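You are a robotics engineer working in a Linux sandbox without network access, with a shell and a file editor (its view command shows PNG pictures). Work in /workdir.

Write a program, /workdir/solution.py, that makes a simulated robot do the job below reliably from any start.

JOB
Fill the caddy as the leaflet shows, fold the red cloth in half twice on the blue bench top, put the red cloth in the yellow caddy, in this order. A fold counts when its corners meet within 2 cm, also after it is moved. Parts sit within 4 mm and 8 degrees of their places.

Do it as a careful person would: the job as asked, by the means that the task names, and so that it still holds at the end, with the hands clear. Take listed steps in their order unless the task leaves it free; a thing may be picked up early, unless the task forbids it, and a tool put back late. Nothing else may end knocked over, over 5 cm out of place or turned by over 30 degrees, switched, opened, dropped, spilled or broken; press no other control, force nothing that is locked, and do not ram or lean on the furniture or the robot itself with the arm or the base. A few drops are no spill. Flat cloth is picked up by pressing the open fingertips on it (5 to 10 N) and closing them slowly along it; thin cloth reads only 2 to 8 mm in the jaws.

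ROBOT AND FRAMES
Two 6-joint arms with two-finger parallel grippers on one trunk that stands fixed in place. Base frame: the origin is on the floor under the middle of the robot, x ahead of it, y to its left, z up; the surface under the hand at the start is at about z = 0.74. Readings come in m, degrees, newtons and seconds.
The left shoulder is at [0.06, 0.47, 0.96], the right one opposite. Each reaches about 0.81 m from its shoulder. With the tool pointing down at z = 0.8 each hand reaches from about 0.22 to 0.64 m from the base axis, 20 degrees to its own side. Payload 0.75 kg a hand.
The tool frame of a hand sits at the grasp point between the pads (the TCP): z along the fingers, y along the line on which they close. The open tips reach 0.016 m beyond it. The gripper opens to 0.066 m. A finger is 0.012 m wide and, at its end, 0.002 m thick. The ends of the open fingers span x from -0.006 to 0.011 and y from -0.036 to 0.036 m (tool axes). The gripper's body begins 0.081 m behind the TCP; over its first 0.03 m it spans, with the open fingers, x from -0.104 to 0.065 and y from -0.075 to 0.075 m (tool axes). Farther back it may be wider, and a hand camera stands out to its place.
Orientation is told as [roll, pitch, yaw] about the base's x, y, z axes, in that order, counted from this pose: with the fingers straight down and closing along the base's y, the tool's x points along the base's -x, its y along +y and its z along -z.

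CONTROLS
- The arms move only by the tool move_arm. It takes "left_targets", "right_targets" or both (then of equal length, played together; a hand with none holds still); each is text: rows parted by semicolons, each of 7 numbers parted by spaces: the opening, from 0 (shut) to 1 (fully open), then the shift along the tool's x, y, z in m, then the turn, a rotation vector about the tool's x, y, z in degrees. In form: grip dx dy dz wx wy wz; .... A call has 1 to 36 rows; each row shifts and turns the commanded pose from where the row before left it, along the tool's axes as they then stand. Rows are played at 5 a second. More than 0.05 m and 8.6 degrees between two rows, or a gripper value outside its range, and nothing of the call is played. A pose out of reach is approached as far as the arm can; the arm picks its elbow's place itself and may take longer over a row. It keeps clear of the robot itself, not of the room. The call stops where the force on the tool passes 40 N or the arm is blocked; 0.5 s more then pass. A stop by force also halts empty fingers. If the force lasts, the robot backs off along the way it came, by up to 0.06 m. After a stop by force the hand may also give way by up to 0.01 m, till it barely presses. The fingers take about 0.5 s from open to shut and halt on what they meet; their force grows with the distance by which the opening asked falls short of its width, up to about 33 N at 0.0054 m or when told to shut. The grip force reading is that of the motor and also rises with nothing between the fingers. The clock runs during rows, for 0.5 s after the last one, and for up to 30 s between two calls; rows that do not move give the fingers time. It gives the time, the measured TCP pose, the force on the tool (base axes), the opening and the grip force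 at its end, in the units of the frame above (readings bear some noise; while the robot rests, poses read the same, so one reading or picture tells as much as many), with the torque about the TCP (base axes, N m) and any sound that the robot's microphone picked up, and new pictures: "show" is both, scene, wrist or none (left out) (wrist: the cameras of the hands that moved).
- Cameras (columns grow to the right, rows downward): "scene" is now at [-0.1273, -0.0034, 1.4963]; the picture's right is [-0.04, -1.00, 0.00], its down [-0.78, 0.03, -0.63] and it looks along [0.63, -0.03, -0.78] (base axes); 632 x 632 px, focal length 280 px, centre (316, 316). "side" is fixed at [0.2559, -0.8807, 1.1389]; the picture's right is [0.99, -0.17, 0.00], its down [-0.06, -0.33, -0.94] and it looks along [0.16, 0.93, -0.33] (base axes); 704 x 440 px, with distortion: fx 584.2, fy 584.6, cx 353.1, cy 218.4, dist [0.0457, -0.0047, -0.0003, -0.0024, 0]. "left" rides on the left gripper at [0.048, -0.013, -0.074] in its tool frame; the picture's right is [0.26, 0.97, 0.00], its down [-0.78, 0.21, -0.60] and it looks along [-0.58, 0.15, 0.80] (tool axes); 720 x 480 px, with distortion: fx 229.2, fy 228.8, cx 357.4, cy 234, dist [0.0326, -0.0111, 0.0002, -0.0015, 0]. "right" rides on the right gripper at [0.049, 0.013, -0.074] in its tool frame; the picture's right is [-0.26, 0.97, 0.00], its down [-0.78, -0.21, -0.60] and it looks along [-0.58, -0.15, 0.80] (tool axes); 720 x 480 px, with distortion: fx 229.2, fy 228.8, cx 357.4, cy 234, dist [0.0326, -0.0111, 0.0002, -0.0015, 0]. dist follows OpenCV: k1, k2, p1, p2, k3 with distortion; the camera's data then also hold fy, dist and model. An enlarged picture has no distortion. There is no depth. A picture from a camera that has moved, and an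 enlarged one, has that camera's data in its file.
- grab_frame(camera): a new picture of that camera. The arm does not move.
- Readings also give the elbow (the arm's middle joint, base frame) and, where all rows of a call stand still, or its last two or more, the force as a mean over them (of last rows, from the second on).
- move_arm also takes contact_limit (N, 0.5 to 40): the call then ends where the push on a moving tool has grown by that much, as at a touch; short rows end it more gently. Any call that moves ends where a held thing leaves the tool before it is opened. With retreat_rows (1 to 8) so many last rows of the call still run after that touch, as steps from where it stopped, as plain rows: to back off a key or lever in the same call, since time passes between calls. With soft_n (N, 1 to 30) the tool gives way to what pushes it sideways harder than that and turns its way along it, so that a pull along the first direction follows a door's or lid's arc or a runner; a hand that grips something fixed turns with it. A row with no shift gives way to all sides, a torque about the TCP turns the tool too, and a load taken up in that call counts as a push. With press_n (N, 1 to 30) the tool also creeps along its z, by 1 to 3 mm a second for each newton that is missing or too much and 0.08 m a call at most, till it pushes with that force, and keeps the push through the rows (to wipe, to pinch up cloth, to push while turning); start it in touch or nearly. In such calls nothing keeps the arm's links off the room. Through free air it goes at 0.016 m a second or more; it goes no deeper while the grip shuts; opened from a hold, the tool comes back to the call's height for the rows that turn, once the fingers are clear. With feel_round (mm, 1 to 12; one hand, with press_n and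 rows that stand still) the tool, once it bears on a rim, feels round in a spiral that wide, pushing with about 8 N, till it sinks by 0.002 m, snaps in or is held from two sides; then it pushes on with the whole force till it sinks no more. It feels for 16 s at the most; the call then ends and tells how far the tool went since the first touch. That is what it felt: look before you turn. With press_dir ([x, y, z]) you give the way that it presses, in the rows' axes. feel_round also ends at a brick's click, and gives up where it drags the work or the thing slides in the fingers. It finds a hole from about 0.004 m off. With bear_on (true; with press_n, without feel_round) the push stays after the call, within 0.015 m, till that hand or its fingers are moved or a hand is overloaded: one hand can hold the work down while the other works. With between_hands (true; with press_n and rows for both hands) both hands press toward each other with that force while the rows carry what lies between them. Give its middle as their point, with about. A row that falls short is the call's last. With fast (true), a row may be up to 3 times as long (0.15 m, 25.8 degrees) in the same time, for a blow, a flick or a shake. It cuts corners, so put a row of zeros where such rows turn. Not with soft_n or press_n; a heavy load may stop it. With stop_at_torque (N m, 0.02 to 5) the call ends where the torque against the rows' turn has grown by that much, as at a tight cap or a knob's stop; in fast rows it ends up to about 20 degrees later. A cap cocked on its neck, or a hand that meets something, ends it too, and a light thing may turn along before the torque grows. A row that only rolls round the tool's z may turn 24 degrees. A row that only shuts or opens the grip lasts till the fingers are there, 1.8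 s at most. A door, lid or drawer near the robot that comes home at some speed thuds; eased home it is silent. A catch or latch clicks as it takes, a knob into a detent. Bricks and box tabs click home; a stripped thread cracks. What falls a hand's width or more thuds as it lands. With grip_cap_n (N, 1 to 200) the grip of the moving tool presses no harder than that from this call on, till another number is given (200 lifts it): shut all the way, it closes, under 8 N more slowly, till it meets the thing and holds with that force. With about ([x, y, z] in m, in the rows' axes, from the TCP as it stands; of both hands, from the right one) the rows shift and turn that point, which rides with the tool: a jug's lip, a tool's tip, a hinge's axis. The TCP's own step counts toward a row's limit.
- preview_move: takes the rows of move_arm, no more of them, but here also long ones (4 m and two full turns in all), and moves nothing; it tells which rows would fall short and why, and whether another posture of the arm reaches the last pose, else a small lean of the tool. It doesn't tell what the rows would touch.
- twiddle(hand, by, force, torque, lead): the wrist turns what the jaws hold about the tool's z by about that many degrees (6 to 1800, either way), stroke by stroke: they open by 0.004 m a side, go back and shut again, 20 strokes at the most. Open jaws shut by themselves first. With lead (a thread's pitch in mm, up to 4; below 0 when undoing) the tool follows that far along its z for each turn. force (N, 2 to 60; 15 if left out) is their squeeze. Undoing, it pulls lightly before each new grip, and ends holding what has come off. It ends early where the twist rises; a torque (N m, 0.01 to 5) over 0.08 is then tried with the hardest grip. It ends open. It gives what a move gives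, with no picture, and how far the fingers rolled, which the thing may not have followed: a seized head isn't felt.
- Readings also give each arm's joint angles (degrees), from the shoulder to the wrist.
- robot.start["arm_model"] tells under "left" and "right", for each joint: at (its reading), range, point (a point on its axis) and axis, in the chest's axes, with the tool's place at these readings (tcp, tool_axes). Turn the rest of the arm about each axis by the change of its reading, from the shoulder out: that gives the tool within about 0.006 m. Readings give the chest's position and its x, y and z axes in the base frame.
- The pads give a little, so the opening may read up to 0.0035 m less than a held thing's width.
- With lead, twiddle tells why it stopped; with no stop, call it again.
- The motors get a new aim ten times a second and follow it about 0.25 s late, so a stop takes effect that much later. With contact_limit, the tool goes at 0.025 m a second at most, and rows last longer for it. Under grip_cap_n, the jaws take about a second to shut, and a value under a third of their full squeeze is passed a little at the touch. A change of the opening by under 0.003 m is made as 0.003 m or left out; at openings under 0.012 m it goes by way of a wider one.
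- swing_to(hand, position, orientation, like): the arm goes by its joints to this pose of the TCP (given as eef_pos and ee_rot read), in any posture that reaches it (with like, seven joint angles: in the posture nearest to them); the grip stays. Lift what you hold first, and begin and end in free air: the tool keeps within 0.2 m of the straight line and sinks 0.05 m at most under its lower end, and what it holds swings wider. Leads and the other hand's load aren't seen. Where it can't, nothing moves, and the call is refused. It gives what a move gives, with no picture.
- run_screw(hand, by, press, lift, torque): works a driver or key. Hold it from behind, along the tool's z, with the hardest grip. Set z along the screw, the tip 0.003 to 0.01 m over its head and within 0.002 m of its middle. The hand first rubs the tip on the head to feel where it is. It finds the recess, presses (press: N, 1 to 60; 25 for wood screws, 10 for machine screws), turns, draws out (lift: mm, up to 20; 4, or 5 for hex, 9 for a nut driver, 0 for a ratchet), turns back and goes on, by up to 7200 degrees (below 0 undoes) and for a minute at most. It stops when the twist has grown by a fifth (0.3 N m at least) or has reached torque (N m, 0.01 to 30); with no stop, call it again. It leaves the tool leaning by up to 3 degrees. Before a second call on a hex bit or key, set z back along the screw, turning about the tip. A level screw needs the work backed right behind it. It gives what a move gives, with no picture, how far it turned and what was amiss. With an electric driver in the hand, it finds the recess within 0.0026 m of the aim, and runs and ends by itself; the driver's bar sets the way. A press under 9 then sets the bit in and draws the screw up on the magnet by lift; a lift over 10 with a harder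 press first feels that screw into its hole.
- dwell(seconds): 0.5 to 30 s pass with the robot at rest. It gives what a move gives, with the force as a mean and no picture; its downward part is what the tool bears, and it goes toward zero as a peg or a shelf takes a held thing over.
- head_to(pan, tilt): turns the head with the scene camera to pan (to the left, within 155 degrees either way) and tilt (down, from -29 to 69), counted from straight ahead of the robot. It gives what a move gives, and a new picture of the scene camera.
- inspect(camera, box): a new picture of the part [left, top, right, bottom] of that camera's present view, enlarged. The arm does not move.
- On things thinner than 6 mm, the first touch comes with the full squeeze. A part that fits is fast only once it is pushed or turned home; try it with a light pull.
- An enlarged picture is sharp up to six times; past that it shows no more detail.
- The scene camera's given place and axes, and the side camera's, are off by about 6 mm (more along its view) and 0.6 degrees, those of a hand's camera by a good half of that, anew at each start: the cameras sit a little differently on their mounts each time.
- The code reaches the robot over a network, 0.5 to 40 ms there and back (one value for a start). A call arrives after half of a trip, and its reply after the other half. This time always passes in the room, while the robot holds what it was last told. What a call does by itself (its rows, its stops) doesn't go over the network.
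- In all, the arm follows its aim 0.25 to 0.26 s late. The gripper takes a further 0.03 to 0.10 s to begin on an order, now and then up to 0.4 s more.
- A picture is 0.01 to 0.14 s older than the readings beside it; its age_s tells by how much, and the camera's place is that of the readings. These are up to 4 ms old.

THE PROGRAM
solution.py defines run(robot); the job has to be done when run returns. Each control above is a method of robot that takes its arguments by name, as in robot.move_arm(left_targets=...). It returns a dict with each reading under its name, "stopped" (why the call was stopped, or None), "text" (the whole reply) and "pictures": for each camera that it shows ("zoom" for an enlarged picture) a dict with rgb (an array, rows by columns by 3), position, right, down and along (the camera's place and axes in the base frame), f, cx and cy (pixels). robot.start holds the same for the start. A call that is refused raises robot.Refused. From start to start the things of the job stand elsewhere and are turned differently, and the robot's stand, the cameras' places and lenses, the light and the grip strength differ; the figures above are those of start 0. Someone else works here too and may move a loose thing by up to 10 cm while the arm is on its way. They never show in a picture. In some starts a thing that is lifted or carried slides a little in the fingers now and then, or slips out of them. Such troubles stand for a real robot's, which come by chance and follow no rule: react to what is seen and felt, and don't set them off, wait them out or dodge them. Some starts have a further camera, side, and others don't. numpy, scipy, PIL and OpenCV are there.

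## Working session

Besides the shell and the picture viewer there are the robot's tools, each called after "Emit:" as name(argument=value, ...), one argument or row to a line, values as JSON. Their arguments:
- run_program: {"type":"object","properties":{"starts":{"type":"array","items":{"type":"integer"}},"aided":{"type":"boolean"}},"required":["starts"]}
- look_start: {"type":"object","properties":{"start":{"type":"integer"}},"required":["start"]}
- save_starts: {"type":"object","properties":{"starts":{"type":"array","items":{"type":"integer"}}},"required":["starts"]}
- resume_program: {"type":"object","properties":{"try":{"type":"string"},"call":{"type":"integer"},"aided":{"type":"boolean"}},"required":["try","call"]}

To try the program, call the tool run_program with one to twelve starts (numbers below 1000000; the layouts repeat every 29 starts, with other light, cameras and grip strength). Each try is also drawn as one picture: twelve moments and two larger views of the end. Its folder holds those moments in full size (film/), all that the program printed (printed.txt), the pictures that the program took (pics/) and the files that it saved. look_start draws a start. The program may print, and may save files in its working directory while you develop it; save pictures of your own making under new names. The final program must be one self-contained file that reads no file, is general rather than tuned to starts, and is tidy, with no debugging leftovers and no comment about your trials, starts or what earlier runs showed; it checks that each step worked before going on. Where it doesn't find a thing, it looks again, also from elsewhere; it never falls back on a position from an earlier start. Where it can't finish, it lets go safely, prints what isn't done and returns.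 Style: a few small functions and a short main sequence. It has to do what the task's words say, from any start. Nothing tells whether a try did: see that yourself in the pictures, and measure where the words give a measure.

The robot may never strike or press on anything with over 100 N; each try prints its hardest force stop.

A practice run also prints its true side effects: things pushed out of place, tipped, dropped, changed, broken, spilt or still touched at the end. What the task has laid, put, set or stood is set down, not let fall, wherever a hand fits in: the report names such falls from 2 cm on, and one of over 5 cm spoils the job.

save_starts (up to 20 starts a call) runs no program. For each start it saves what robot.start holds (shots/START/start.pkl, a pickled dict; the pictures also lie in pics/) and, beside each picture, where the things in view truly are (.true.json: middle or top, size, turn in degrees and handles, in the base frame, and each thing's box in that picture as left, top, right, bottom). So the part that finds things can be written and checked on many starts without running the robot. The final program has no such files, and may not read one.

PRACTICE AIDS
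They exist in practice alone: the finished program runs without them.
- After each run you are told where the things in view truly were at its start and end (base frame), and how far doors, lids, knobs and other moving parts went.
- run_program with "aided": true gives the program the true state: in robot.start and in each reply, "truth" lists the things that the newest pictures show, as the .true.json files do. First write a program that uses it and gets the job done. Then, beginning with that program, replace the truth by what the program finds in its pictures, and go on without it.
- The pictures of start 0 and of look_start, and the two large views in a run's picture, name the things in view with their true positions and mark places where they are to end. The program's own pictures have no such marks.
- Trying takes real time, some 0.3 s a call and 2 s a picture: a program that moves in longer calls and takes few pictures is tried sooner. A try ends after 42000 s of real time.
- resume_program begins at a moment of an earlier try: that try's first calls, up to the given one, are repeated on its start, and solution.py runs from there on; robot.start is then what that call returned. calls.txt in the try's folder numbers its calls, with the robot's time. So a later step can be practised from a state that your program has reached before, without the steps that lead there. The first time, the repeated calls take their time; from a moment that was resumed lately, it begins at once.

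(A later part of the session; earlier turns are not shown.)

```bash
cd /workdir && cat src/f_fold.py
```

```text
# ---------------------------------------------------------------- handling the cloth

EX, EY = np.eye(3)[:2]
CREASE = 0.023                      # how much cloth stands above the fingertips in a pinch
TAB = 0.024                         # how much cloth lies between the fingers in a grip on its faces


def box_round(points, margin):
    return list(itertools.product(*zip(np.min(points, 0) - margin, np.max(points, 0) + margin)))


def see_cloth(cell):
    """The cloth in an enlarged scene picture, with the arms aside."""
    cell.clear()
    view = cell.scene(box_round(Cloth(cell.turn_head(20)).outline, 0.04))
    cloth_truth(cell,'see',Cloth(view)) #DEV
    return Cloth(view)


def hover(arm, pose, cloth):
    """Go over a pose on the cloth, and measure the hand's place on the cloth's outline."""
    arm.swing(arm.eased(shifted(pose, UP * 0.13)))
    arm.jaws(1)
    view = arm.look()
    eye, information, met = cloth.fit(view)
    print('sight',arm.side,met.sum(),len(met),(gap(arm.eye(),eye)*U).round(1),cloth.shows(view)) #DEV
    if met.sum() >= 25 and norm(gap(view.pose, eye)[:3]) < 0.025:
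        arm.doubt[[12, 13], [12, 13]] += 0.003 ** 2
        arm.learn_eye(eye, information)
    elif not cloth.shows(view):
        raise Trouble("the cloth isn't where it was")


def align(arm, pose, cloth, point, *ways):
    """Look closely at the cloth's sides that lie these ways from a point on it, with the hand turned as in
    the pose, and correct the arm's place by them."""
    rims = np.array([cloth.rim(point, way) for way in ways])
    over = arm.eased(frame(pose[:3, :3], rims.mean(0) + UP * 0.06) @ frame(origin=(-0.035, 0, 0)) @ inv(TIP))
    arm.swing(arm.eased(shifted(over, UP * 0.07)))
    arm.jaws(0)
    arm.move(over)
    seen = Cloth(arm.look(box_round(rims, np.array([0.04, 0.04, 0]))))
    shift = sum(rim - seen.rim(rim - way * 0.022, way) for rim, way in zip(rims, ways))
    print('align',mm(shift)) #DEV
    if norm(shift) > 0.02:
        raise Trouble("the cloth isn't where it was")
    arm.errors = arm.errors + np.r_[np.zeros(12), shift, 0]
    arm.jaws(1)


def rise(arm):
    """Take the push off the bench and go up."""
    arm.cell.play({arm: [(shifted(arm.aim, UP * lift), arm.grip) for lift in (0.02, 0.04)]})
    arm.move(arm.eased(shifted(arm.hand(), UP * 0.1)))


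def slide(arm, cloth, start, *goals):
    """Press the open fingertips on the cloth and slide it along the bench."""
    hover(arm, start, cloth)
    arm.press(start, 4)
    arm.move(*goals, step=0.015, press_n=7)
    say(arm,'slid',goals[-1]) #DEV
    rise(arm)


def clench(cell, arms):
    """Shut the fingers on cloth; where they halt with a weak grip, shut them anew."""
    cell.play({arm: [(arm.aim, 0)] for arm in arms}, grip_cap_n=200)
    for slack in (0.03, 0.05, 0.015, 0.08):
        weak = [arm for arm in arms if arm.reading("gripper_force") < 14]
        if weak:
            print('FIRM',[(a.reading('finger_gap'),a.reading('gripper_force')) for a in weak]) #DEV
            cell.play({arm: [(arm.aim, arm.reading("finger_gap") / 0.066 + slack), (arm.aim, 0)] for arm in weak})


def slip_out(arm, way):
    """Let go of cloth that lies on the lower finger: that one stays, then slides out along a way."""
    across = arm.hand()[:3, 1] * np.sign(arm.hand()[2, 1])
    arm.cell.play({arm: [(shifted(arm.aim, across * 0.033 * x), x) for x in (0.2, 0.3, 0.4)]})
    hand = arm.hand()
    arm.move(*(arm.eased(shifted(hand, way * out + UP * up)) for out, up in ((0.035, 0.004), (0.055, 0.03), (0.06, 0.12))),
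             step=0.015)


# ---------------------------------------------------------------- the first fold

def pinch_pose(arm, point, yaw, most):
    """The pose for a pinch that leans no more than the arm needs; None if that is more than `most` degrees."""
    poses = (tip_pose(point, yaw, tilt) for tilt in rad(np.arange(6, most, 2)))
    return next((pose for pose in poses if arm.stretch(pose) < 0.572), None)


def right_limit(cell):
    """The y to which the cloth is brought for the right hand, which has to stay clear of the filled caddy."""
    tall = max(seat(cell.caddy, part)[1, 3] for part in PARTS)
    return max(0.0, caddy_corners(cell.caddy)[:, 1].max() + 0.04, tall + 0.13)


def fold_place(cell, cloth):
    """Where the middle of the cloth is to lie, so that both hands reach it."""
    return np.array([np.clip(cloth.middle[0] - 0.02, 0.395, 0.41), right_limit(cell) + cloth.width / 2, BENCH + 0.001])


def draw_near(cell, cloth):
    """Slide the flat cloth by its right edge to where the right hand reaches it."""
    start = cloth.rim(cloth.middle, -cloth.leftward) + cloth.leftward * 0.03 - UP * 0.001
    goal = fold_place(cell, cloth) - EY * (cloth.width / 2 - 0.03)
    slide(cell.left, cloth, tip_pose(start, heading(-cloth.leftward)), tip_pose(goal, -np.pi / 2))


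def middle_poses(cell, cloth, most):
    """For each hand, its pose for a pinch at its end of the cloth's middle line; None if out of reach.
    On a skew cloth the line is turned a little, which brings the corners closer together."""
    poses, skew = {}, np.clip((cloth.corners[[3, 2]] - cloth.corners[[0, 1]]).mean(0) @ cloth.leftward, -0.015, 0.015)
    print('skew',mm(skew)) #DEV
    for arm, near, far, side, more in ((cell.left, 0, 3, 1, -0.0005), (cell.right, 1, 2, -1, 0.004)):
        outward, nearward = cloth.leftward * side, unit(cloth.corners[near] - cloth.corners[far])
        point = cloth.corners[far] + nearward * (cloth.depth / 2 + more + side * skew / 4)
        point = cloth.rim(point - outward * 0.03, outward) - outward * 0.019 - UP * 0.001
        poses[arm] = pinch_pose(arm, point, heading(-outward), most)
    return poses


def nip(cell, poses):
    """Press the open fingertips on the cloth and close them slowly along it."""
    light = {}
    for arm, pose in poses.items():
        arm.jaws(0.7, grip_cap_n=200)
        light[arm] = arm.press(pose, 8)
    A=ab(cell,poses) #DEV
    cell.play({arm: [(shifted(arm.aim, -UP * 0.0002 * (i % 2)), x) for i, x in enumerate(np.linspace(0.635, 0.18, 8))]
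               for arm in poses})
    cell.play({arm: [(light[arm], 0.18), (shifted(light[arm], UP * 0.0005), 0.18)] for arm in poses})
    clench(cell, poses)
    pinch_note(cell,poses,A) #DEV


def pinched_evenly(cell, cloth, depth):
    """Whether both hands hold cloth, and have drawn the near corners in by no more than a finger's travel."""
    view = cell.scene(box_round(cloth.outline, 0.04))
    drawn = [(cloth.corner(near, view) - cloth.corners[3 - near]) @ cloth.ahead + depth for near in (0, 1)]
    print('drawn',mm(drawn)) #DEV
    return max(drawn) < 0.028 and min(arm.reading("finger_gap") for arm in cell.arms) >= 0.0017


def smooth(cell, depth):
    """Undo the pinch: the fingers open along the cloth, and a ridge that is left is drawn out by the far half."""
    cell.play({arm: [(shifted(arm.loaded(arm.aim, -UP * 6), UP * 0.0002 * (i % 2)), x)
                     for i, x in enumerate(np.linspace(0, 0.85, 12))] for arm in cell.arms})
    for arm in cell.arms:
        rise(arm)
    cloth = see_cloth(cell)
    ridge = depth - cloth.sides.min()
    if ridge > 0.012:
        point = cloth.middle + cloth.ahead * 0.075 + cloth.leftward * 0.06 * np.sign(cloth.sides[1] - cloth.sides[0])
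        arm, way = min(cell.arms, key=lambda arm: norm(point - arm.shoulder)), cloth.ahead * (ridge + 0.012)
        goal = arm.eased(tip_pose(point + way, heading(way)))
        slide(arm, cloth, shifted(goal, -way), goal)


def lay_in_half(cell, cloth, poses):
    """Lift the cloth by its middle line, so that it hangs in two halves, and draw it over the bench toward the robot."""
    left, right = ((pose @ TIP)[:3, 3] for pose in poses.values())
    start = frame(turn(UP * heading(np.cross(left - right, UP))), (left + right) / 2)
    half = cloth.depth / 2
    hang, goal = half - CREASE, frame(origin=fold_place(cell, cloth) - EX * (half / 2 - CREASE))
    top, rolls = shifted(goal, EX * 0.2), {cell.left: rad(30), cell.right: rad(45)}

    def go(*stops):
        cell.move({arm: [arm.eased(line @ nudge([x, 0, z, 0, -rolls[arm] * roll, 0]) @ inv(start) @ poses[arm])
                         for line, x, z, roll in stops] for arm in poses}, step=0.02)

    go((start, 0, 0.02, 0), (start, 0, half / 2, 0), (blend(start, top, 0.1), 0, half, 0.1),
       *((blend(start, top, share), 0, half + 0.02, share) for share in (0.25, 0.5, 0.75, 1)))
    lnote(cell,'hang') #DEV
    go(*((goal, x, hang * height, roll) for x, height, roll in
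         ((0.2, 1.08, 1), (0.165, 0.94, 1), (0.125, 0.82, 0.8), (0.088, 0.63, 0.65), (0.054, 0.41, 0.5),
          (0.024, 0.2, 0.4), (0, 0.063, 0.33))))
    lnote(cell,'down') #DEV
    cell.play({arm: [(arm.aim, 0.25), (arm.aim, 0.45)] for arm in poses})
    go((goal, -0.04, 0.012, 0.33), (goal, -0.045, 0.04, 0.33), (goal, -0.04, 0.13, 0.33))


def first_fold(cell, depth):
    """Fold the far half of the cloth, which is that deep, on the near half."""
    most = 23
    for _ in range(8):
        cloth = see_cloth(cell)
        poses = middle_poses(cell, cloth, most)
        if any(pose is None for pose in poses.values()):
            draw_near(cell, cloth)
            most += 10
            continue
        for arm, pose in poses.items():
            hover(arm, pose, cloth)
        cell.cloth=cloth #DEV
        nip(cell, poses)
        if pinched_evenly(cell, cloth, depth):
            return lay_in_half(cell, cloth, poses)
        smooth(cell, depth)
    raise Trouble("the fingers don't get hold of the cloth's middle")


# ---------------------------------------------------------------- gripping the cloth at the bench's edge

# Where and how the left hand grips: its x on the bench's edge and its yaw and roll; how far the cloth hangs over; the
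# left and right corner of its open side, and how far ahead of that side the grip is; from where the lower finger comes in;
# the least thickness of all the layers.
EdgeGrip = collections.namedtuple("EdgeGrip", "x yaw roll overhang corners inset outward least")
END_GRIP = EdgeGrip(0.39, 0, rad(-38), 0.034, (3, 2), -0.06, (0, 0.033, 0), 0.0018)
CORNER_GRIP = EdgeGrip(0.375, rad(45), rad(-45), 0.037, (0, 1), 0.03, (-0.052, 0.019, 0), 0.003)


class Brink:
    """The bench's left edge, over which the folded cloth is slid so that a finger gets under it."""

    def __init__(self, cell, grip):
        """Measure the cloth while it lies flat; find the edge, and feel for it with the hand turned as it will grip."""
        self.cell, self.arm, self.grip, cloth = cell, cell.left, grip, see_cloth(cell)
        self.axes = tip_pose(np.zeros(3), grip.yaw, 0, grip.roll)[:3, :3]
        left, right = map(cloth.corner, grip.corners)
        self.length = norm(left - right)
        self.offset = inv(self.anchor(cloth)) @ on_bench(left, heading(left - right) - np.pi / 2)
        xs, start = np.arange(grip.x - 0.06, grip.x + 0.1, 0.004), cloth.outline[:, 1].max()
        ys = find_brink(cell.scene(), xs, np.arange(start - 0.06, 1.1, 0.001)) + np.arange(-0.03, 0.03, 0.001)
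        self.y = find_brink(cell.scene([(xs[0], ys[0], BENCH), (xs[-1], ys[-1], BENCH)]), xs, ys)
        print('brink',round(self.y,4)) #DEV
        self.errors = self.feel()

    def anchor(self, cloth):
        """What hangs over droops, so the cloth's place is measured at its right corner."""
        return cloth.side_frame(self.grip.corners[1], self.length - 0.05)

    def feel(self):
        """Touch the bench's top and its side with shut fingers. Gives the arm's errors there."""
        arm, x = self.arm, self.grip.x
        top, side = (frame(self.axes, point - way * (np.abs(way @ self.axes[:, :2]) @ [0.006, 0.002])) @ inv(TIP)
                     for way, point in ((-UP, (x, self.y - 0.025, BENCH)), (-EY, (x, self.y, BENCH - 0.012))))
        arm.swing(arm.eased(shifted(top, UP * 0.1)))
        arm.jaws(0)
        arm.doubt[[13, 14], [13, 14]] += 0.005 ** 2
        self.cell.play({arm: [(arm.press(top, 4), 0)]})
        arm.move(shifted(top, UP * 0.02), shifted(side, EY * 0.016 + UP * 0.032), step=0.02)
        self.cell.play({arm: [(shifted(arm.press(side, 2, -EY), EY * 0.012), 0)]})
        say(arm,'off',shifted(side,EY*.012)) #DEV
        arm.move(arm.eased(shifted(side, EY * 0.012 + UP * 0.12)), step=0.02)
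        arm.jaws(1)
        return arm.errors

    def slide_out(self):
        """Slide the cloth till its left side hangs over. Gives the cloth and a frame at its left corner."""
        goal = on_bench((self.grip.x - self.grip.inset, self.y + self.grip.overhang))
        for _ in range(5):
            cloth = see_cloth(self.cell)
            corner = self.anchor(cloth) @ self.offset
            print('edge',(gap(goal,corner)*U).round(1)[[0,1,5]],round(self.length,3)); inF(self.cell,'edge',corner) #DEV
            if np.all(np.abs(gap(goal, corner)[[0, 1, 5]]) < (0.02, 0.004, rad(4))):
                return cloth, corner
            touch = tip_pose((apply(inv(corner), cloth.middle)[0], -self.grip.overhang - 0.03, 0.003), -np.pi / 2)
            slide(self.arm, cloth, corner @ touch, goal @ touch)
        raise Trouble("the cloth doesn't slide to the bench's edge")

    def take(self, cloth, corner):
        """Grip all the overhanging layers from above and below; the lower finger rises as the jaws close."""
        arm, inset, outward = self.arm, self.grip.inset, corner[:3, :3] @ self.grip.outward
        shut = corner @ frame(self.axes, (inset, -TAB, 0)) @ inv(TIP)

        def opened(back, height, opening):
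            return shifted(shut, outward * back + UP * height + shut[:3, 1] * np.sign(shut[2, 1]) * opening / 2)

        arm.errors, under = self.errors, 0.015 - 0.066 * abs(shut[2, 1])
        align(arm, shut, cloth, apply(corner, (inset, -self.grip.overhang - 0.025, 0.002)), -corner[:3, 0] * np.sign(inset))
        arm.move(arm.eased(opened(1, 0.03, 0.066)), arm.eased(opened(1, under, 0.066)), step=0.02)
        arm.move(opened(0, under, 0.066), step=0.015)
        arm.settle(opened(0, under, 0.066), 0.002, 2)
        say(arm,'under',opened(0, under, 0.066)) #DEV
        heights, openings = np.linspace((under, 0.066), (0.002, 0.016), 9)[1:].T
        rows = list(zip(arm.aims([opened(0, *stage) for stage in zip(heights, openings)]), openings / 0.066))
        self.cell.play({arm: rows})
        clench(self.cell, [arm])
        say(arm,'shut',opened(0,.002,.016)); inF(self.cell,'shut',corner,1); intool(arm) #DEV
        if arm.reading("finger_gap") < self.grip.least:
            self.cell.play({arm: rows[::-1]})
            arm.move(arm.eased(opened(1, under, 0.066)), arm.eased(opened(1, 0.03, 0.066)), step=0.02)
            raise Trouble("the fingers haven't got all the layers of the cloth")


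# ---------------------------------------------------------------- the second fold

def second_fold(cell, brink):
    """Take the left end of the once folded cloth by its faces and lay it over on the right end."""
    arm, inset, length, (cloth, strip) = cell.left, brink.grip.inset, brink.length, brink.slide_out()
    radius = length / 2 - TAB

    def over(across, height, roll, drift=np.zeros(3)):
        point = (inset, -length / 2 - across * radius, height * radius)
        return arm.eased(shifted(strip @ tip_pose(point, 0, 0, rad(roll)), drift))

    align(arm, over(1, 0, 45), cloth, apply(strip, (-0.035, 0.035 - length, 0.002)), strip[:3, 0], -strip[:3, 1])
    landing = arm.errors
    arm.move(shifted(arm.hand(), UP * 0.07))
    brink.take(cloth, strip)
    arm.move(over(-0.97, 0.08, -38), over(-0.88, 0.22, -38), over(-0.6, 0.42, -20), over(-0.3, 0.48, 5), over(0, 0.48, 30), step=0.02)
    print('switch',(gap(arm.hand(),arm.hand(None,landing))*U).round(1)) #DEV
    arm.errors = landing
    arm.move(over(0.3, 0.44, 45), over(0.55, 0.38, 45), over(0.75, 0.3, 45), step=0.02)
    drift = cloth.corner(1, cell.scene(box_round(cloth.corners[1:2], 0.05))) - cloth.corner(1)
    print('drift',mm(drift),round(length,3)); inF(cell,'mid',strip) #DEV
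    drift = drift + strip[:3, :3] @ [0.003, 0.001, 0]
    arm.move(over(0.96, 0.16, 45, drift), over(1, 0.09, 45, drift), step=0.015)
    arm.settle(over(1, 0.09, 45, drift), 0.002, 2)
    say(arm,'laid',over(1,.09,45,drift)); inF(cell,'laid',strip,1) #DEV
    slip_out(arm, -strip[:3, 1])
    arm.park(); inF(cell,'fold2',strip,1) #DEV


# ---------------------------------------------------------------- putting the cloth in the caddy

def turn_cloth(cell):
    """Turn the twice folded cloth round on the spot, so that its open corner becomes the near left one."""
    cloth = see_cloth(cell)
    middle = cloth.middle + UP * 0.003
    slide(cell.left, cloth, tip_pose(middle, heading(cloth.leftward)),
          *(tip_pose((0.42, *middle[1:]), yaw) for yaw in (0, -np.pi / 2)))


def lay_in(cell, brink, errors):
    """Lift the folded cloth by its open corner, let it hang, and lay it out in the bay, where the arm has these errors."""
    arm, (cloth, packet) = cell.left, brink.slide_out()
    size = np.array([cloth.depth, -brink.length, 0])
    brink.take(cloth, packet)
    held = inv(packet) @ arm.hand() @ TIP
    way, length = unit((size - held[:3, 3]) * [1, 1, 0]), norm((size - held[:3, 3])[:2]) - 0.008

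    def over(corner, onward, height, lean):
        axes = turn(np.cross(way, UP) * rad(lean)) @ held[:3, :3]
        return arm.eased(corner @ frame(axes, held[:3, 3] * [1, 1, 0] + (way * onward + UP * height) * length) @ inv(TIP))

    arm.move(*(over(packet, *stop) for stop in ((0, 0.05, 0), (0.085, 0.25, 0), (0.25, 0.55, -5), (0.47, 0.8, -10),
                                                 (0.68, 0.97, -15), (0.76, 1.2, -17))), step=0.02)
    cloth_truth(cell,'hang',pic=True); intool(arm) #DEV
    overview(cell)
    arm.errors = errors
    place = cell.caddy @ frame(origin=BAY + (0.004, 0.004, 0) - size / 2)
    if V.get('bench'): place=on_bench((.45,.12))@frame(origin=-size/2) #DEV
    arm.move(shifted(over(packet, 0.76, 1.55, -17), -EY * 0.1), over(place, 0.3, 1.55, -17), over(place, 0.8, 1.45, -17),
             over(place, 0.82, 1.1, -17))
    cloth_truth(cell,'over',pic=True,F=place) #DEV
    arm.move(*(over(place, onward, height, -17) for onward, height in
               ((0.8, 0.98), (0.72, 0.9), (0.55, 0.72), (0.33, 0.5), (0.13, 0.27), (0, 0.07))), step=0.015)
    say(arm,'laid',over(place,0,.07,-17)); cloth_truth(cell,'laid',pic=True,F=place) #DEV
    slip_out(arm, -place[:3, :3] @ way)
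    arm.park(); cloth_truth(cell,'in',pic=True,F=place) #DEV
```

```bash
cd /workdir && cat src/g_main.py && cat mkf.sh mk.sh strip.py && cat src/j3.py src/j2.py
```

```text
# ---------------------------------------------------------------- the job

def withdraw(cell):
    """Let go safely: what a hand holds is lowered first."""
    for arm in cell.arms:
        with contextlib.suppress(Trouble, cell.robot.Refused):
            drop = (arm.tip() if arm.held is None else (arm.hand() @ arm.held)[:3, 3])[2] - BENCH - 0.01
            if arm.grip == 0 and arm.reading("finger_gap") > 0.001 and drop > 0.01:
                arm.move(arm.eased(shifted(arm.hand(), -UP * drop)), contact_limit=15)
        with contextlib.suppress(Trouble, cell.robot.Refused):
            arm.held = None
            arm.jaws(max(arm.grip, 0.7))
            if arm.tip()[2] < BENCH + 0.15:
                rise(arm)


def persist(cell, step, *arguments, till=None):
    """Take a step with the cloth, and anew after a mishap; `till` looks whether it has worked."""
    for _ in range(3):
        try:
            outcome = step(cell, *arguments)
            if till is None:
                return outcome
        except Trouble as trouble:
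            print(f"{trouble}; trying again")
            withdraw(cell)
        if till and till():
            return
    raise Trouble(f"the step '{step.__name__.replace('_', ' ')}' doesn't work")


def halved(cell, size, side):
    """Whether the cloth, which had that depth and width, is now half as long on one side."""
    cloth = see_cloth(cell)
    seen = np.array([cloth.depth, cloth.width])
    if np.abs(seen - size / (1 + np.eye(2)[side])).max() < 0.035:
        return True
    if np.abs(seen - size).max() < 0.045:
        return False
    raise Trouble("the cloth is out of shape")


def in_bay(cell):
    """Whether the cloth lies in the caddy's bay."""
    cloth = see_cloth(cell)
    cloth_truth(cell,'bay',F=cell.caddy@frame(origin=BAY)) #DEV
    return norm((apply(inv(cell.caddy), cloth.middle) - BAY)[:2]) < 0.04


def fold(cell):
    flat = see_cloth(cell)
    size = np.array([flat.depth, flat.width])
    persist(cell, first_fold, flat.depth, till=lambda: halved(cell, size, 0))
    cell.more=dict(size=size); save(cell,'fold1') #DEV
    persist(cell, second_fold, persist(cell, Brink, END_GRIP), till=lambda: halved(cell, size / (2, 1), 1))


def put_away(cell):
    """Slide the caddy within the left hand's reach, lay the cloth in it, and slide it back."""
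    overview(cell)
    home = cell.caddy
    haul(cell, BERTH)
    try:
        cell.left.doubt[range(12, 15), range(12, 15)] += 0.008 ** 2
        calibrate(cell.left)
        errors = cell.left.errors
        persist(cell, turn_cloth)
        cell.more=dict(home=home,errors=errors); save(cell,'turned') #DEV
        persist(cell, lay_in, persist(cell, Brink, CORNER_GRIP), errors, till=lambda: in_bay(cell))
        save(cell,'laid') #DEV
    finally:
        withdraw(cell)
        haul(cell, home)


def check(cell):
    missing = [part.name for part in PARTS if not seated(cell, part)] + ["cloth"] * (not in_bay(cell))
    if missing:
        raise Trouble(f"not seen in the caddy: {', '.join(missing)}")


def run(robot):
    cell = Cell(robot)
    todo = {"fill the caddy": fill, "fold the cloth": fold, "put the cloth in the caddy": put_away, "check it all": check}
    try:
        _note(robot.start) #DEV
        survey(cell)
        if TRUTH: cell.G=to_scene(cell) #DEV
        for arm in cell.arms:
            calibrate(arm)
            arm.park()
        for name, step in list(todo.items()):
            step(cell)
            del todo[name]
            save(cell,step.__name__) #DEV
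        print("The job is done.")
    except Exception as trouble:
        import traceback; print(traceback.format_exc()[-900:]) #DEV
        withdraw(cell)
        print(f"Stopped, because {trouble}. Not done: {', '.join(todo)}.")
#!/bin/bash
/workdir/mk.sh d_fill e_haul f_fold x_dev x_dev2 g_main x_resume
#!/bin/bash
cd /workdir; cat src/a_base.py src/b_view.py src/b_item.py src/c_arm.py $(for f in "$@"; do echo src/$f.py; done) > solution.py; python3 -m py_compile solution.py; date
# strip.py: build the final, self-contained solution.py
import re,subprocess
s=''.join(open(f'/workdir/src/{n}.py').read().rstrip('\n')+'\n\n\n' for n in 'a_base b_view b_item c_arm d_fill e_haul f_fold g_main'.split())
s='\n'.join(l for l in s.split('\n') if '#DEV' not in l).rstrip('\n')+'\n'
open('/workdir/solution.py','w').write(s); compile(s,'s','exec')
print(len(s.split('\n')),'lines; longest',max(map(len,s.split('\n'))),'; leftovers',re.findall(r"\b(?:V\[|TRUTH|keep\(|say\(|mm\()",s))
# pinch window
def fill(cell): pass
SETS=[(.7,.019),(.85,.019),(.85,.010),(.7,.010),(1,.019),(.85,.031)]
def sides(cell):
    c=own(cell); return mm([norm(c[0]-c[3]),norm(c[1]-c[2])])
def spread_out(cell,arms,start,end):
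    cell.play({arm: [(shifted(arm.loaded(arm.aim, -UP * 6), UP * 0.0002 * (i % 2)), x) for i, x in enumerate(np.linspace(start, end, 12))] for arm in arms})
    for arm in arms: rise(arm)
def fold(cell):
    rng=np.random.default_rng(int(abs(cell.robot.start['pictures']['scene']['position'][0])*1e6))
    order=rng.permutation(6)
    for i in order:
        cloth=see_cloth(cell); op,inset=SETS[i]; before=sides(cell)
        if max(before)<290: break
        poses={}; rs=[]
        for arm,near,far,side in ((cell.left,0,3,1),(cell.right,1,2,-1)):
            outward=cloth.leftward*side; way=unit(cloth.corners[near]-cloth.corners[far])
            p=(cloth.corners[near]+cloth.corners[far])/2-outward*.025
            p=(cloth.rim(p,way)+cloth.rim(p,-way))/2
            r=rng.choice([.006,.006,-.005]); rs.append(r)
            p=p-way*side*r
            p=cloth.rim(p-outward*.005,outward)-outward*inset-UP*.001
            poses[arm]=pinch_pose(arm,p,heading(-outward),33)
        if any(p is None for p in poses.values()): print('reach'); break
        for arm,pose in poses.items(): hover(arm,pose,cloth)
        cell.cloth=cloth; light={}
        for arm,pose in poses.items():
            arm.jaws(op,grip_cap_n=200); light[arm]=arm.press(pose,8)
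        A=ab(cell,poses); n=int(round((op-.18)/.065))
        cell.play({arm: [(shifted(arm.aim, -UP * 0.0002 * (i % 2)), x) for i, x in enumerate(np.linspace(op-.065, 0.18, n))] for arm in poses})
        cell.play({arm: [(light[arm], 0.18), (shifted(light[arm], UP * 0.0005), 0.18)] for arm in poses})
        clench(cell, poses); C=ab(cell,poses)
        for j,a in enumerate(poses):
            print('W',op,mm(inset),mm(rs[j]),a.side[0],f't{np.degrees(np.arccos(-poses[a][2,2])):.0f}',before[j],*mm(A[j]-C[j]),f"g{a.reading('finger_gap')*1e4:.0f}")
        spread_out(cell,cell.arms,0,1)
        cell.scene(); s=sides(cell); again=[a for a,x in zip(cell.arms,s) if x<292]
        if again:
            for arm in again: arm.jaws(.4); arm.cell.play({arm:[(arm.press(poses[arm],4),.4)]})
            spread_out(cell,again,.4,1); cell.scene()
        print('S',mm(C.sum(1)),s,sides(cell))
    raise KeyError('END')
# first fold only
V['again']=2
def fill(cell): pass
def fold(cell):
    flat = see_cloth(cell)
    size = np.array([flat.depth, flat.width])
    persist(cell, first_fold, flat.depth, till=lambda: halved(cell, size, 0))
    raise KeyError('END')
```

```bash
cd /workdir && cat src/a_base.py src/b_view.py
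```

```text
"""Fill the sampling caddy, fold the cloth twice and lay it in the caddy.

Poses are 4 x 4 matrices in the base frame; lengths are in metres.
"""
import collections
import contextlib
import itertools
import re

import cv2
import numpy as np
from scipy.spatial.transform import Rotation

inv, norm, rad = np.linalg.inv, np.linalg.norm, np.radians
UP = np.array([0.0, 0.0, 1.0])
DOWN = np.diag([-1.0, 1.0, -1.0])   # the tool's axes with the fingers straight down
TIP = np.array([[1, 0, 0, 0.0025], [0, 1, 0, 0], [0, 0, 1, 0.016], [0, 0, 0, 1]])   # between the fingertips
BENCH = 0.74
RIM = 0.034                         # height of the caddy's block of holes
WALL = 0.0255                       # height of the caddy's walls
FLOOR = 0.005                       # height of the caddy's floor
BAY = np.array([-0.028, 0, FLOOR])  # the middle of the caddy's open bay
HOLES = {                           # x, y and radius in the caddy's frame, as the leaflet shows
    "red": (0.1, -0.099, 0.0185), "green": (0.1, -0.052, 0.0185),
    "blue": (0.1, -0.005, 0.0185), "purple": (0.1, 0.042, 0.0185),
    "spirit": (0.1, 0.079, 0.0134), "thermometer": (0.0825, 0.109, 0.0077),
    "marker": (0.1175, 0.109, 0.0077)}


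class Trouble(Exception):
    """A step did not work."""


# ---------------------------------------------------------------- geometry

def turn(vector):
    return Rotation.from_rotvec(vector).as_matrix()


def frame(axes=np.eye(3), origin=(0, 0, 0)):
    pose = np.eye(4)
    pose[:3, :3], pose[:3, 3] = axes, origin
    return pose


def nudge(step):
    """The pose of a shift and a rotation vector."""
    return frame(turn(step[3:6]), step[:3])


def twist(pose):
    return np.r_[pose[:3, 3], Rotation.from_matrix(pose[:3, :3]).as_rotvec()]


def apply(pose, points):
    return np.asarray(points) @ pose[:3, :3].T + pose[:3, 3]


def apply_each(poses, edges):
    return np.einsum("kij,snj->skni", poses[:, :3, :3], edges) + poses[:, None, :3, 3]


def shifted(pose, by):
    return frame(pose[:3, :3], pose[:3, 3] + by)


def gap(start, goal):
    """Shift and rotation vector from one pose to another, in base axes."""
    return np.r_[(goal - start)[:3, 3], twist(goal @ inv(start))[3:]]


def blend(start, goal, share):
    step = gap(start, goal) * share
    return frame(turn(step[3:]) @ start[:3, :3], start[:3, 3] + step[:3])


def unit(vector):
    return vector / (norm(vector, axis=-1, keepdims=True) + 1e-12)


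def heading(vector):
    return np.arctan2(vector[1], vector[0])


def along(angle):
    return np.array([np.cos(angle), np.sin(angle), 0.0])


def tool_pose(point, yaw, tilt=0.0):
    """The fingers lean from straight down toward `yaw` and close level, across it."""
    return frame(turn(UP * yaw) @ turn([0, -tilt, 0]) @ DOWN, point)


def tip_pose(point, yaw, tilt=0.0, roll=0.0):
    """The same with the fingertips at the point, and rolled about the level line along `yaw`."""
    return frame(turn(along(yaw) * roll) @ tool_pose(point, yaw, tilt)[:3, :3], point) @ inv(TIP)


def leaned(pose, spin):
    """A tool's pose turned about its fingertips."""
    tips = pose @ TIP
    return frame(turn(spin) @ tips[:3, :3], tips[:3, 3]) @ inv(TIP)


def on_bench(point, yaw=0.0):
    return frame(turn(UP * yaw), (point[0], point[1], BENCH))


def slopes(function, at):
    """The value of a function and its Jacobian."""
    value = function(at)
    return value, np.stack([(function(at + 1e-5 * e) - value) / 1e-5 for e in np.eye(len(at))], 1)


# ---------------------------------------------------------------- pictures

MOUNT_SPREAD = np.array([0.0025, 0.0025, 0.0035, 0.004, 0.004, 0.004])   # how far a hand's camera may sit off its place


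class View:
    """A picture with its camera's pose and lens."""

    def __init__(self, picture):
        axes = np.c_[picture["right"], picture["down"], picture["along"]]
        self.rgb = cv2.GaussianBlur(picture["rgb"].astype(np.float32), (0, 0), 0.8)
        self.told = frame(Rotation.from_matrix(axes).as_matrix(), picture["position"])
        self.pose = self.told
        self.focal = np.array([picture["f"], picture.get("fy", picture["f"])])
        self.centre = np.array([picture["cx"], picture["cy"]]) - 0.5
        self.dist = np.array(picture.get("dist", np.zeros(5)), float)

    def pixel(self, points, pose=None):
        """Where points of the base frame show; those behind the camera fall outside."""
        local = apply(inv(self.pose if pose is None else pose), points)
        x, y = (np.clip(local[..., i] / np.maximum(local[..., 2], 1e-4), -2.2, 2.2) for i in (0, 1))
        k1, k2, p1, p2, k3 = self.dist
        r = np.minimum(x * x + y * y, 4)
        return self.centre + self.focal * np.stack(
            [x * k + 2 * p1 * x * y + p2 * (r + 2 * x * x), y * k + p1 * (r + 2 * y * y) + 2 * p2 * x * y], -1)

    def on_plane(self, pixels, height):
        """The points at a given height that show at pixels of an undistorted picture."""
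        flat = (pixels - self.centre) / self.focal
        rays = np.insert(flat, 2, 1, axis=-1) @ self.pose[:3, :3].T
        return self.pose[:3, 3] + rays * (height - self.pose[2, 3]) / rays[..., 2:]

    def outline(self, mask, height):
        """The outline of the mask's largest patch, taken to lie at a given height."""
        mask = cv2.morphologyEx(mask.astype(np.uint8), cv2.MORPH_CLOSE, np.ones((3, 3)))
        patches = cv2.findContours(mask, cv2.RETR_EXTERNAL, cv2.CHAIN_APPROX_NONE)[0]
        if not patches:
            raise Trouble("nothing of that colour is in view")
        return self.on_plane(max(patches, key=cv2.contourArea)[:, 0], height)

    def box(self, points):
        """The part of the picture that holds the points."""
        pixels, size = self.pixel(points), np.array(self.rgb.shape[1::-1])
        low, high = np.clip(pixels.min(0), 0, size), np.clip(pixels.max(0), 0, size)
        half = size / 2 * np.clip(((high - low) / size).max(), 1 / 6, 1)
        middle = np.clip((low + high) / 2, half, size - half)
        return [int(round(v)) for v in np.r_[middle - half, middle + half]]


def sample(image, pixels):
    pixels = pixels.astype(np.float32)
    return cv2.remap(image, pixels[..., 0], pixels[..., 1], cv2.INTER_LINEAR, borderValue=(np.nan,) * 4)


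def yellowness(rgb):
    """From 0.2 to 0.6 on the caddy, about 0 on wood and white, below 0 on the bench."""
    red, green, blue = np.moveaxis(rgb, -1, 0)
    return (green - blue - np.abs(red - green)) / (rgb.max(-1) + 10)


def middles(ends):
    """Middle and outward normal of short edges given by the pixels of their two ends."""
    return ends.mean(0), unit((ends[1] - ends[0])[..., ::-1] * [-1, 1])


def fit_edges(project, strength, spread, reaches):
    """Fit a model's edges to a picture.

    project(x) gives the edges' ends in pixels, strength(pixels) the step across them along
    rows of pixels; spread is the prior's deviation of x. Gives x, its information matrix and
    which edges were met.
    """
    x, prior = np.zeros(len(spread)), np.diag(1 / np.square(spread))
    for reach in reaches:
        middle, normal = middles(project(x))
        steps = np.arange(-reach - 2, reach + 2.1, 0.5)
        step = np.nan_to_num(strength(middle[:, None] + steps[:, None] * normal[:, None]))
        peaks = (step[:, 1:-1] > 1) & (step[:, 1:-1] >= np.maximum(step[:, :-2], step[:, 2:]))
        steps, seen = steps[2:-2], peaks.any(1)
        best = np.argmax(peaks * (step * np.exp(-0.5 * (steps / reach) ** 2))[:, 1:-1], 1) + 1
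        before, peak, after = (step[np.arange(len(step)), best + i] for i in (-1, 0, 1))
        fine = 0.25 * np.clip((before - after) / np.minimum(before - 2 * peak + after, -1e-6), -2, 2)
        found = middle + (steps[best] + fine)[:, None] * normal
        for scale in reach / np.array([3, 3, 5, 5]):
            miss, slope = slopes(lambda y: ((project(y).mean(0) - found) * normal).sum(1), x)
            weight = seen / (2 * scale * (1 + (miss / scale) ** 2)) ** 2
            information = slope.T @ (slope * weight[:, None])
            x = x - np.linalg.solve(information + prior, slope.T @ (weight * miss) + prior @ x)
    return x, information, seen & (np.abs(miss) < reaches[-1] / 3)


def fit_fingers(view, mount):
    """The error of a hand camera's mount, from the dark ends of the open fingers; its information; the edges met."""
    outline = np.array([(0.0167, 0.0509, -0.024), (0.0082, 0.0346, 0.016), (0.0082, 0.033, 0.016),
                        (-0.0017, 0.033, 0.016), (-0.0043, 0.033, 0.002)])
    lines = [np.linspace(a, b, int(norm(b - a) / 0.0015) + 1)[1:-1] for a, b in itertools.pairwise(outline)]
    edges = np.concatenate([[line[:-1], line[1:]] for line in lines], 1)
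    edges, bright = np.concatenate([edges, edges[::-1] * [1, -1, 1]], 1), view.rgb.max(2)

    def strength(pixels):
        rows = sample(bright, pixels)
        return (rows[:, 4:] - rows[:, :-4]) / 8

    def fit(start):
        x, information, met = fit_edges(lambda x: view.pixel(edges, mount @ nudge(start + x)), strength,
                                        2 * MOUNT_SPREAD, (12, 8, 5, 3, 3))
        return start + x, information, met

    return max((fit(np.r_[shift, np.zeros(4)]) for shift in itertools.product((-0.005, 0, 0.005), repeat=2)),
               key=lambda fit: fit[2].sum())


# ---------------------------------------------------------------- the caddy

def caddy_edges(eye):
    """Short edges on the caddy's outline and round its holes, seen from a point; all in the caddy's frame.

    The yellow lies to their left. Also tells which of them are rims of plain holes.
    """
    corners = [(-0.13, -0.124), (0.07, -0.124), (0.13, -0.124), (0.13, 0.124), (0.07, 0.124), (-0.13, 0.124)]
    edges = []
    for a, b in itertools.pairwise(np.insert(corners + corners[:1], 2, 0, axis=1)):
        height = 0 if np.cross(eye - a, b - a)[2] > 0 else RIM if min(a[0], b[0]) > 0 else WALL
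        shares = np.arange(0.0035, norm(b - a), 0.007)
        edges += [(a + unit(b - a) * share + UP * height, unit(b - a), False) for share in shares]
    for (x, y, radius), angle in itertools.product(HOLES.values(), rad(np.arange(0, 360, 12))):
        plain = radius < 0.015
        edges.append(([x, y, RIM] + along(angle) * (radius if plain else 0.0227), along(angle - np.pi / 2), plain))
    points, ways, plain = map(np.array, zip(*edges))
    return points + 0.0005 * np.array([-1, 1])[:, None, None] * ways, plain


def best_overlap(view, poses, blur=2):
    """Of many similar poses of the caddy, the one whose edges lie best on the picture's."""
    edges, plain = caddy_edges(apply(inv(poses[len(poses) // 2]), view.pose[:3, 3]))
    score = cv2.GaussianBlur(np.clip(yellowness(view.rgb), 0, 0.2), (0, 0), blur)
    middle, normal = middles(view.pixel(apply_each(poses, edges[:, ~plain])))
    inner, outer = (sample(score, middle + side * blur * normal) for side in (-1.5, 1.5))
    return poses[np.argmax(np.nansum(inner - outer, 1))]


def fit_caddy(view, caddy, spread=(0.01, 0.04), reaches=(24, 14, 8, 5, 3, 3)):
    """The camera pose from which the caddy looks as it does, its information, and the edges met."""
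    edges, plain = caddy_edges(apply(inv(caddy), view.pose[:3, 3]))
    edges = apply(caddy, edges)

    def strength(pixels):
        rows = sample(view.rgb, pixels)
        wide = np.pad(rows, ((0, 0), (8, 3), (0, 0)), "edge")
        yellow, red = yellowness(wide), wide[..., 0] + 1
        inner = np.minimum(yellow[:, :-15], yellow[:, 5:-10])
        fall = np.where(plain[:, None], 1 - red[:, 15:] / red[:, 5:-10], inner - yellow[:, 15:])
        return norm(rows[:, :-4] - rows[:, 4:], axis=2) / 12 * np.clip(fall / 0.08 - 1, 0, 1) * (inner > 0.06)

    x, information, met = max((fit_edges(lambda x: view.pixel(edges, view.pose @ nudge(x)), strength, np.repeat(spread, 3),
                                         reaches[first:]) for first in range(len(reaches) - 2)), key=lambda fit: fit[2].sum())
    return view.pose @ nudge(x), information, met


def spot_caddy(view):
    """The square of the caddy's size that best covers a scene picture's largest yellow patch."""
    outline, squares = view.outline(yellowness(view.rgb) > 0.17, BENCH + 0.015), []
    for yaw in rad(np.arange(0, 90, 1.5)):
        plan = on_bench(outline.mean(0), yaw) @ frame(origin=(-0.32, -0.32, 0))
        top = cv2.fillPoly(np.zeros((160, 160), np.float32), [np.int32(apply(inv(plan), outline)[:, :2] / 0.004 + 0.5)], 1)
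        _, score, _, place = cv2.minMaxLoc(cv2.blur(top, (57, 57)) + cv2.blur(top, (65, 65)) - cv2.blur(top, (75, 75)))
        squares.append((score, yaw, *apply(plan, np.r_[place, 0] * 0.004)))
    _, yaw, *point = max(squares)
    return on_bench(point, yaw)


def find_caddy(view):
    """Search an enlarged scene picture for the caddy's pose."""
    square, fits = spot_caddy(view), []
    for quarter in (0, 90, 180, 270):
        caddy = square @ frame(turn(UP * rad(quarter)))
        for shifts, spins, blur in ((np.arange(-10, 11) * 0.006, np.arange(-9, 10, 3), 5), (np.arange(-4, 5) * 0.003, range(-3, 4), 2)):
            poses = [caddy @ frame(turn(UP * rad(spin))) for spin in spins]
            caddy = best_overlap(view, np.array([shifted(pose, (x, y, 0)) for pose in poses for x in shifts for y in shifts]), blur)
        eye, _, met = fit_caddy(view, caddy, (0.02, 0.03), (8, 5, 3, 3))
        fits.append((view.pose @ inv(eye) @ caddy, met.sum()))
    pose, met = max(fits, key=lambda fit: fit[1])
    if met < 120:
        raise Trouble("the caddy isn't in this picture")
    return pose


# ---------------------------------------------------------------- the cloth and the bench

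def redness(rgb):
    """About 0.6 on the cloth; below 0.2 on the bench, the caddy and wood."""
    red, green, blue = np.moveaxis(rgb, -1, 0)
    return (red - green - np.abs(green - blue)) / (red + 20)


class Cloth:
    """The cloth as a picture shows it. Its corners go near left, near right, far right, far left."""

    def __init__(self, view):
        self.view, self.outline = view, view.outline(redness(view.rgb) > 0.2, BENCH + 0.002)
        angle = rad((cv2.minAreaRect(self.outline[:, :2].astype(np.float32))[2] + 45) % 90 - 45)
        self.corners = np.array([self.outline[np.argmax(self.outline @ along(angle + way))]
                                 for way in rad([135, 225, 315, 45])])
        self.middle = self.corners.mean(0)
        self.leftward = unit(self.corners[0] - self.corners[1])
        self.ahead = np.cross(self.leftward, UP)
        self.width = norm(self.corners[0] - self.corners[1])
        self.sides = norm(self.corners[[3, 2]] - self.corners[[0, 1]], axis=1)
        self.depth = self.sides.max()

    def rim(self, point, way):
        """Where the outline is met from a point within it, along a way."""
        offsets = self.outline - point
        ahead = offsets[(np.abs(offsets @ np.cross(UP, way)) < 0.02) & (offsets @ way > 0)] @ way
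        if not len(ahead):
            raise Trouble("the cloth is out of shape")
        return point + way * np.median(ahead)

    def side_frame(self, right, length):
        """A frame at a right corner, with its y along the near or far side there, fitted over some length."""
        across, onward = ((self.outline - self.corners[right]) @ way for way in (self.leftward, self.ahead))
        side = (np.abs(onward) < 0.035) & (across > 0.02) & (across < length)
        if side.sum() < 10:
            raise Trouble("the cloth is out of shape")
        return on_bench(self.corner(right), heading(self.ahead) - np.polyfit(across[side], onward[side], 1)[0])

    def corner(self, which, later=None):
        """A corner of the box that holds all the layers there, in this picture or a later one."""
        ways, outline = np.array([self.ahead, self.leftward]), (Cloth(later) if later else self).outline
        ways *= np.sign(ways @ (self.corners[which] - self.middle))[:, None]
        corner = outline[np.argmax(outline @ ways.sum(0))]
        near = outline[norm(outline - corner, axis=1) < 0.04]
        return np.percentile(near @ ways.T, 92, axis=0) @ ways + UP * BENCH

    def shows(self, view):
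        """Whether another picture has red all over the cloth's inner part, wherever no finger hides it."""
        rgb = sample(view.rgb, view.pixel(0.7 * self.outline[None] + 0.3 * self.middle))
        red = redness(rgb)[rgb.max(-1) > 70] > 0.2
        return red.sum() > 0.9 * len(red)

    def fit(self, view):
        """The camera pose from which the outline looks as it does, its information, and the edges met."""
        red, edges = redness(view.rgb), np.stack([self.outline[:-12:8], self.outline[12::8]])

        def strength(pixels):
            rows = sample(red, pixels)
            return (rows[:, :-4] - rows[:, 4:]) / 0.1 * (sample(view.rgb.max(2), pixels)[:, 4:] > 70)

        x, information, met = fit_edges(lambda x: view.pixel(edges, view.pose @ nudge(x)),
                                        strength, np.repeat([0.008, 0.015], 3), (24, 12, 6, 4))
        return view.pose @ nudge(x), information, met


def find_brink(view, xs, ys):
    """Which of the ys is the bench's left edge, where its blue gives way to the pale wall beyond."""
    rgb = sample(view.rgb, view.pixel(np.stack(np.broadcast_arrays(xs[:, None], ys, BENCH), -1)))
    inner, outer = rgb[:, :-8] + 1, rgb[:, 8:] + 1
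    steps = np.log(outer[..., 0] / inner[..., 0])
    fading = np.log(inner[..., 2] / outer[..., 2]) + steps
    steps = np.where((inner[..., 2] > 1.2 * inner[..., 0]) & (inner[..., 2] > 70) & (fading > 0.1), steps, 0)
    score = np.convolve(np.nan_to_num(steps).clip(0).mean(0), np.ones(5) / 5, "same")
    if score.max() < 0.03:
        raise Trouble("the bench's edge isn't in view")
    return ys[4 + score.argmax()]
```

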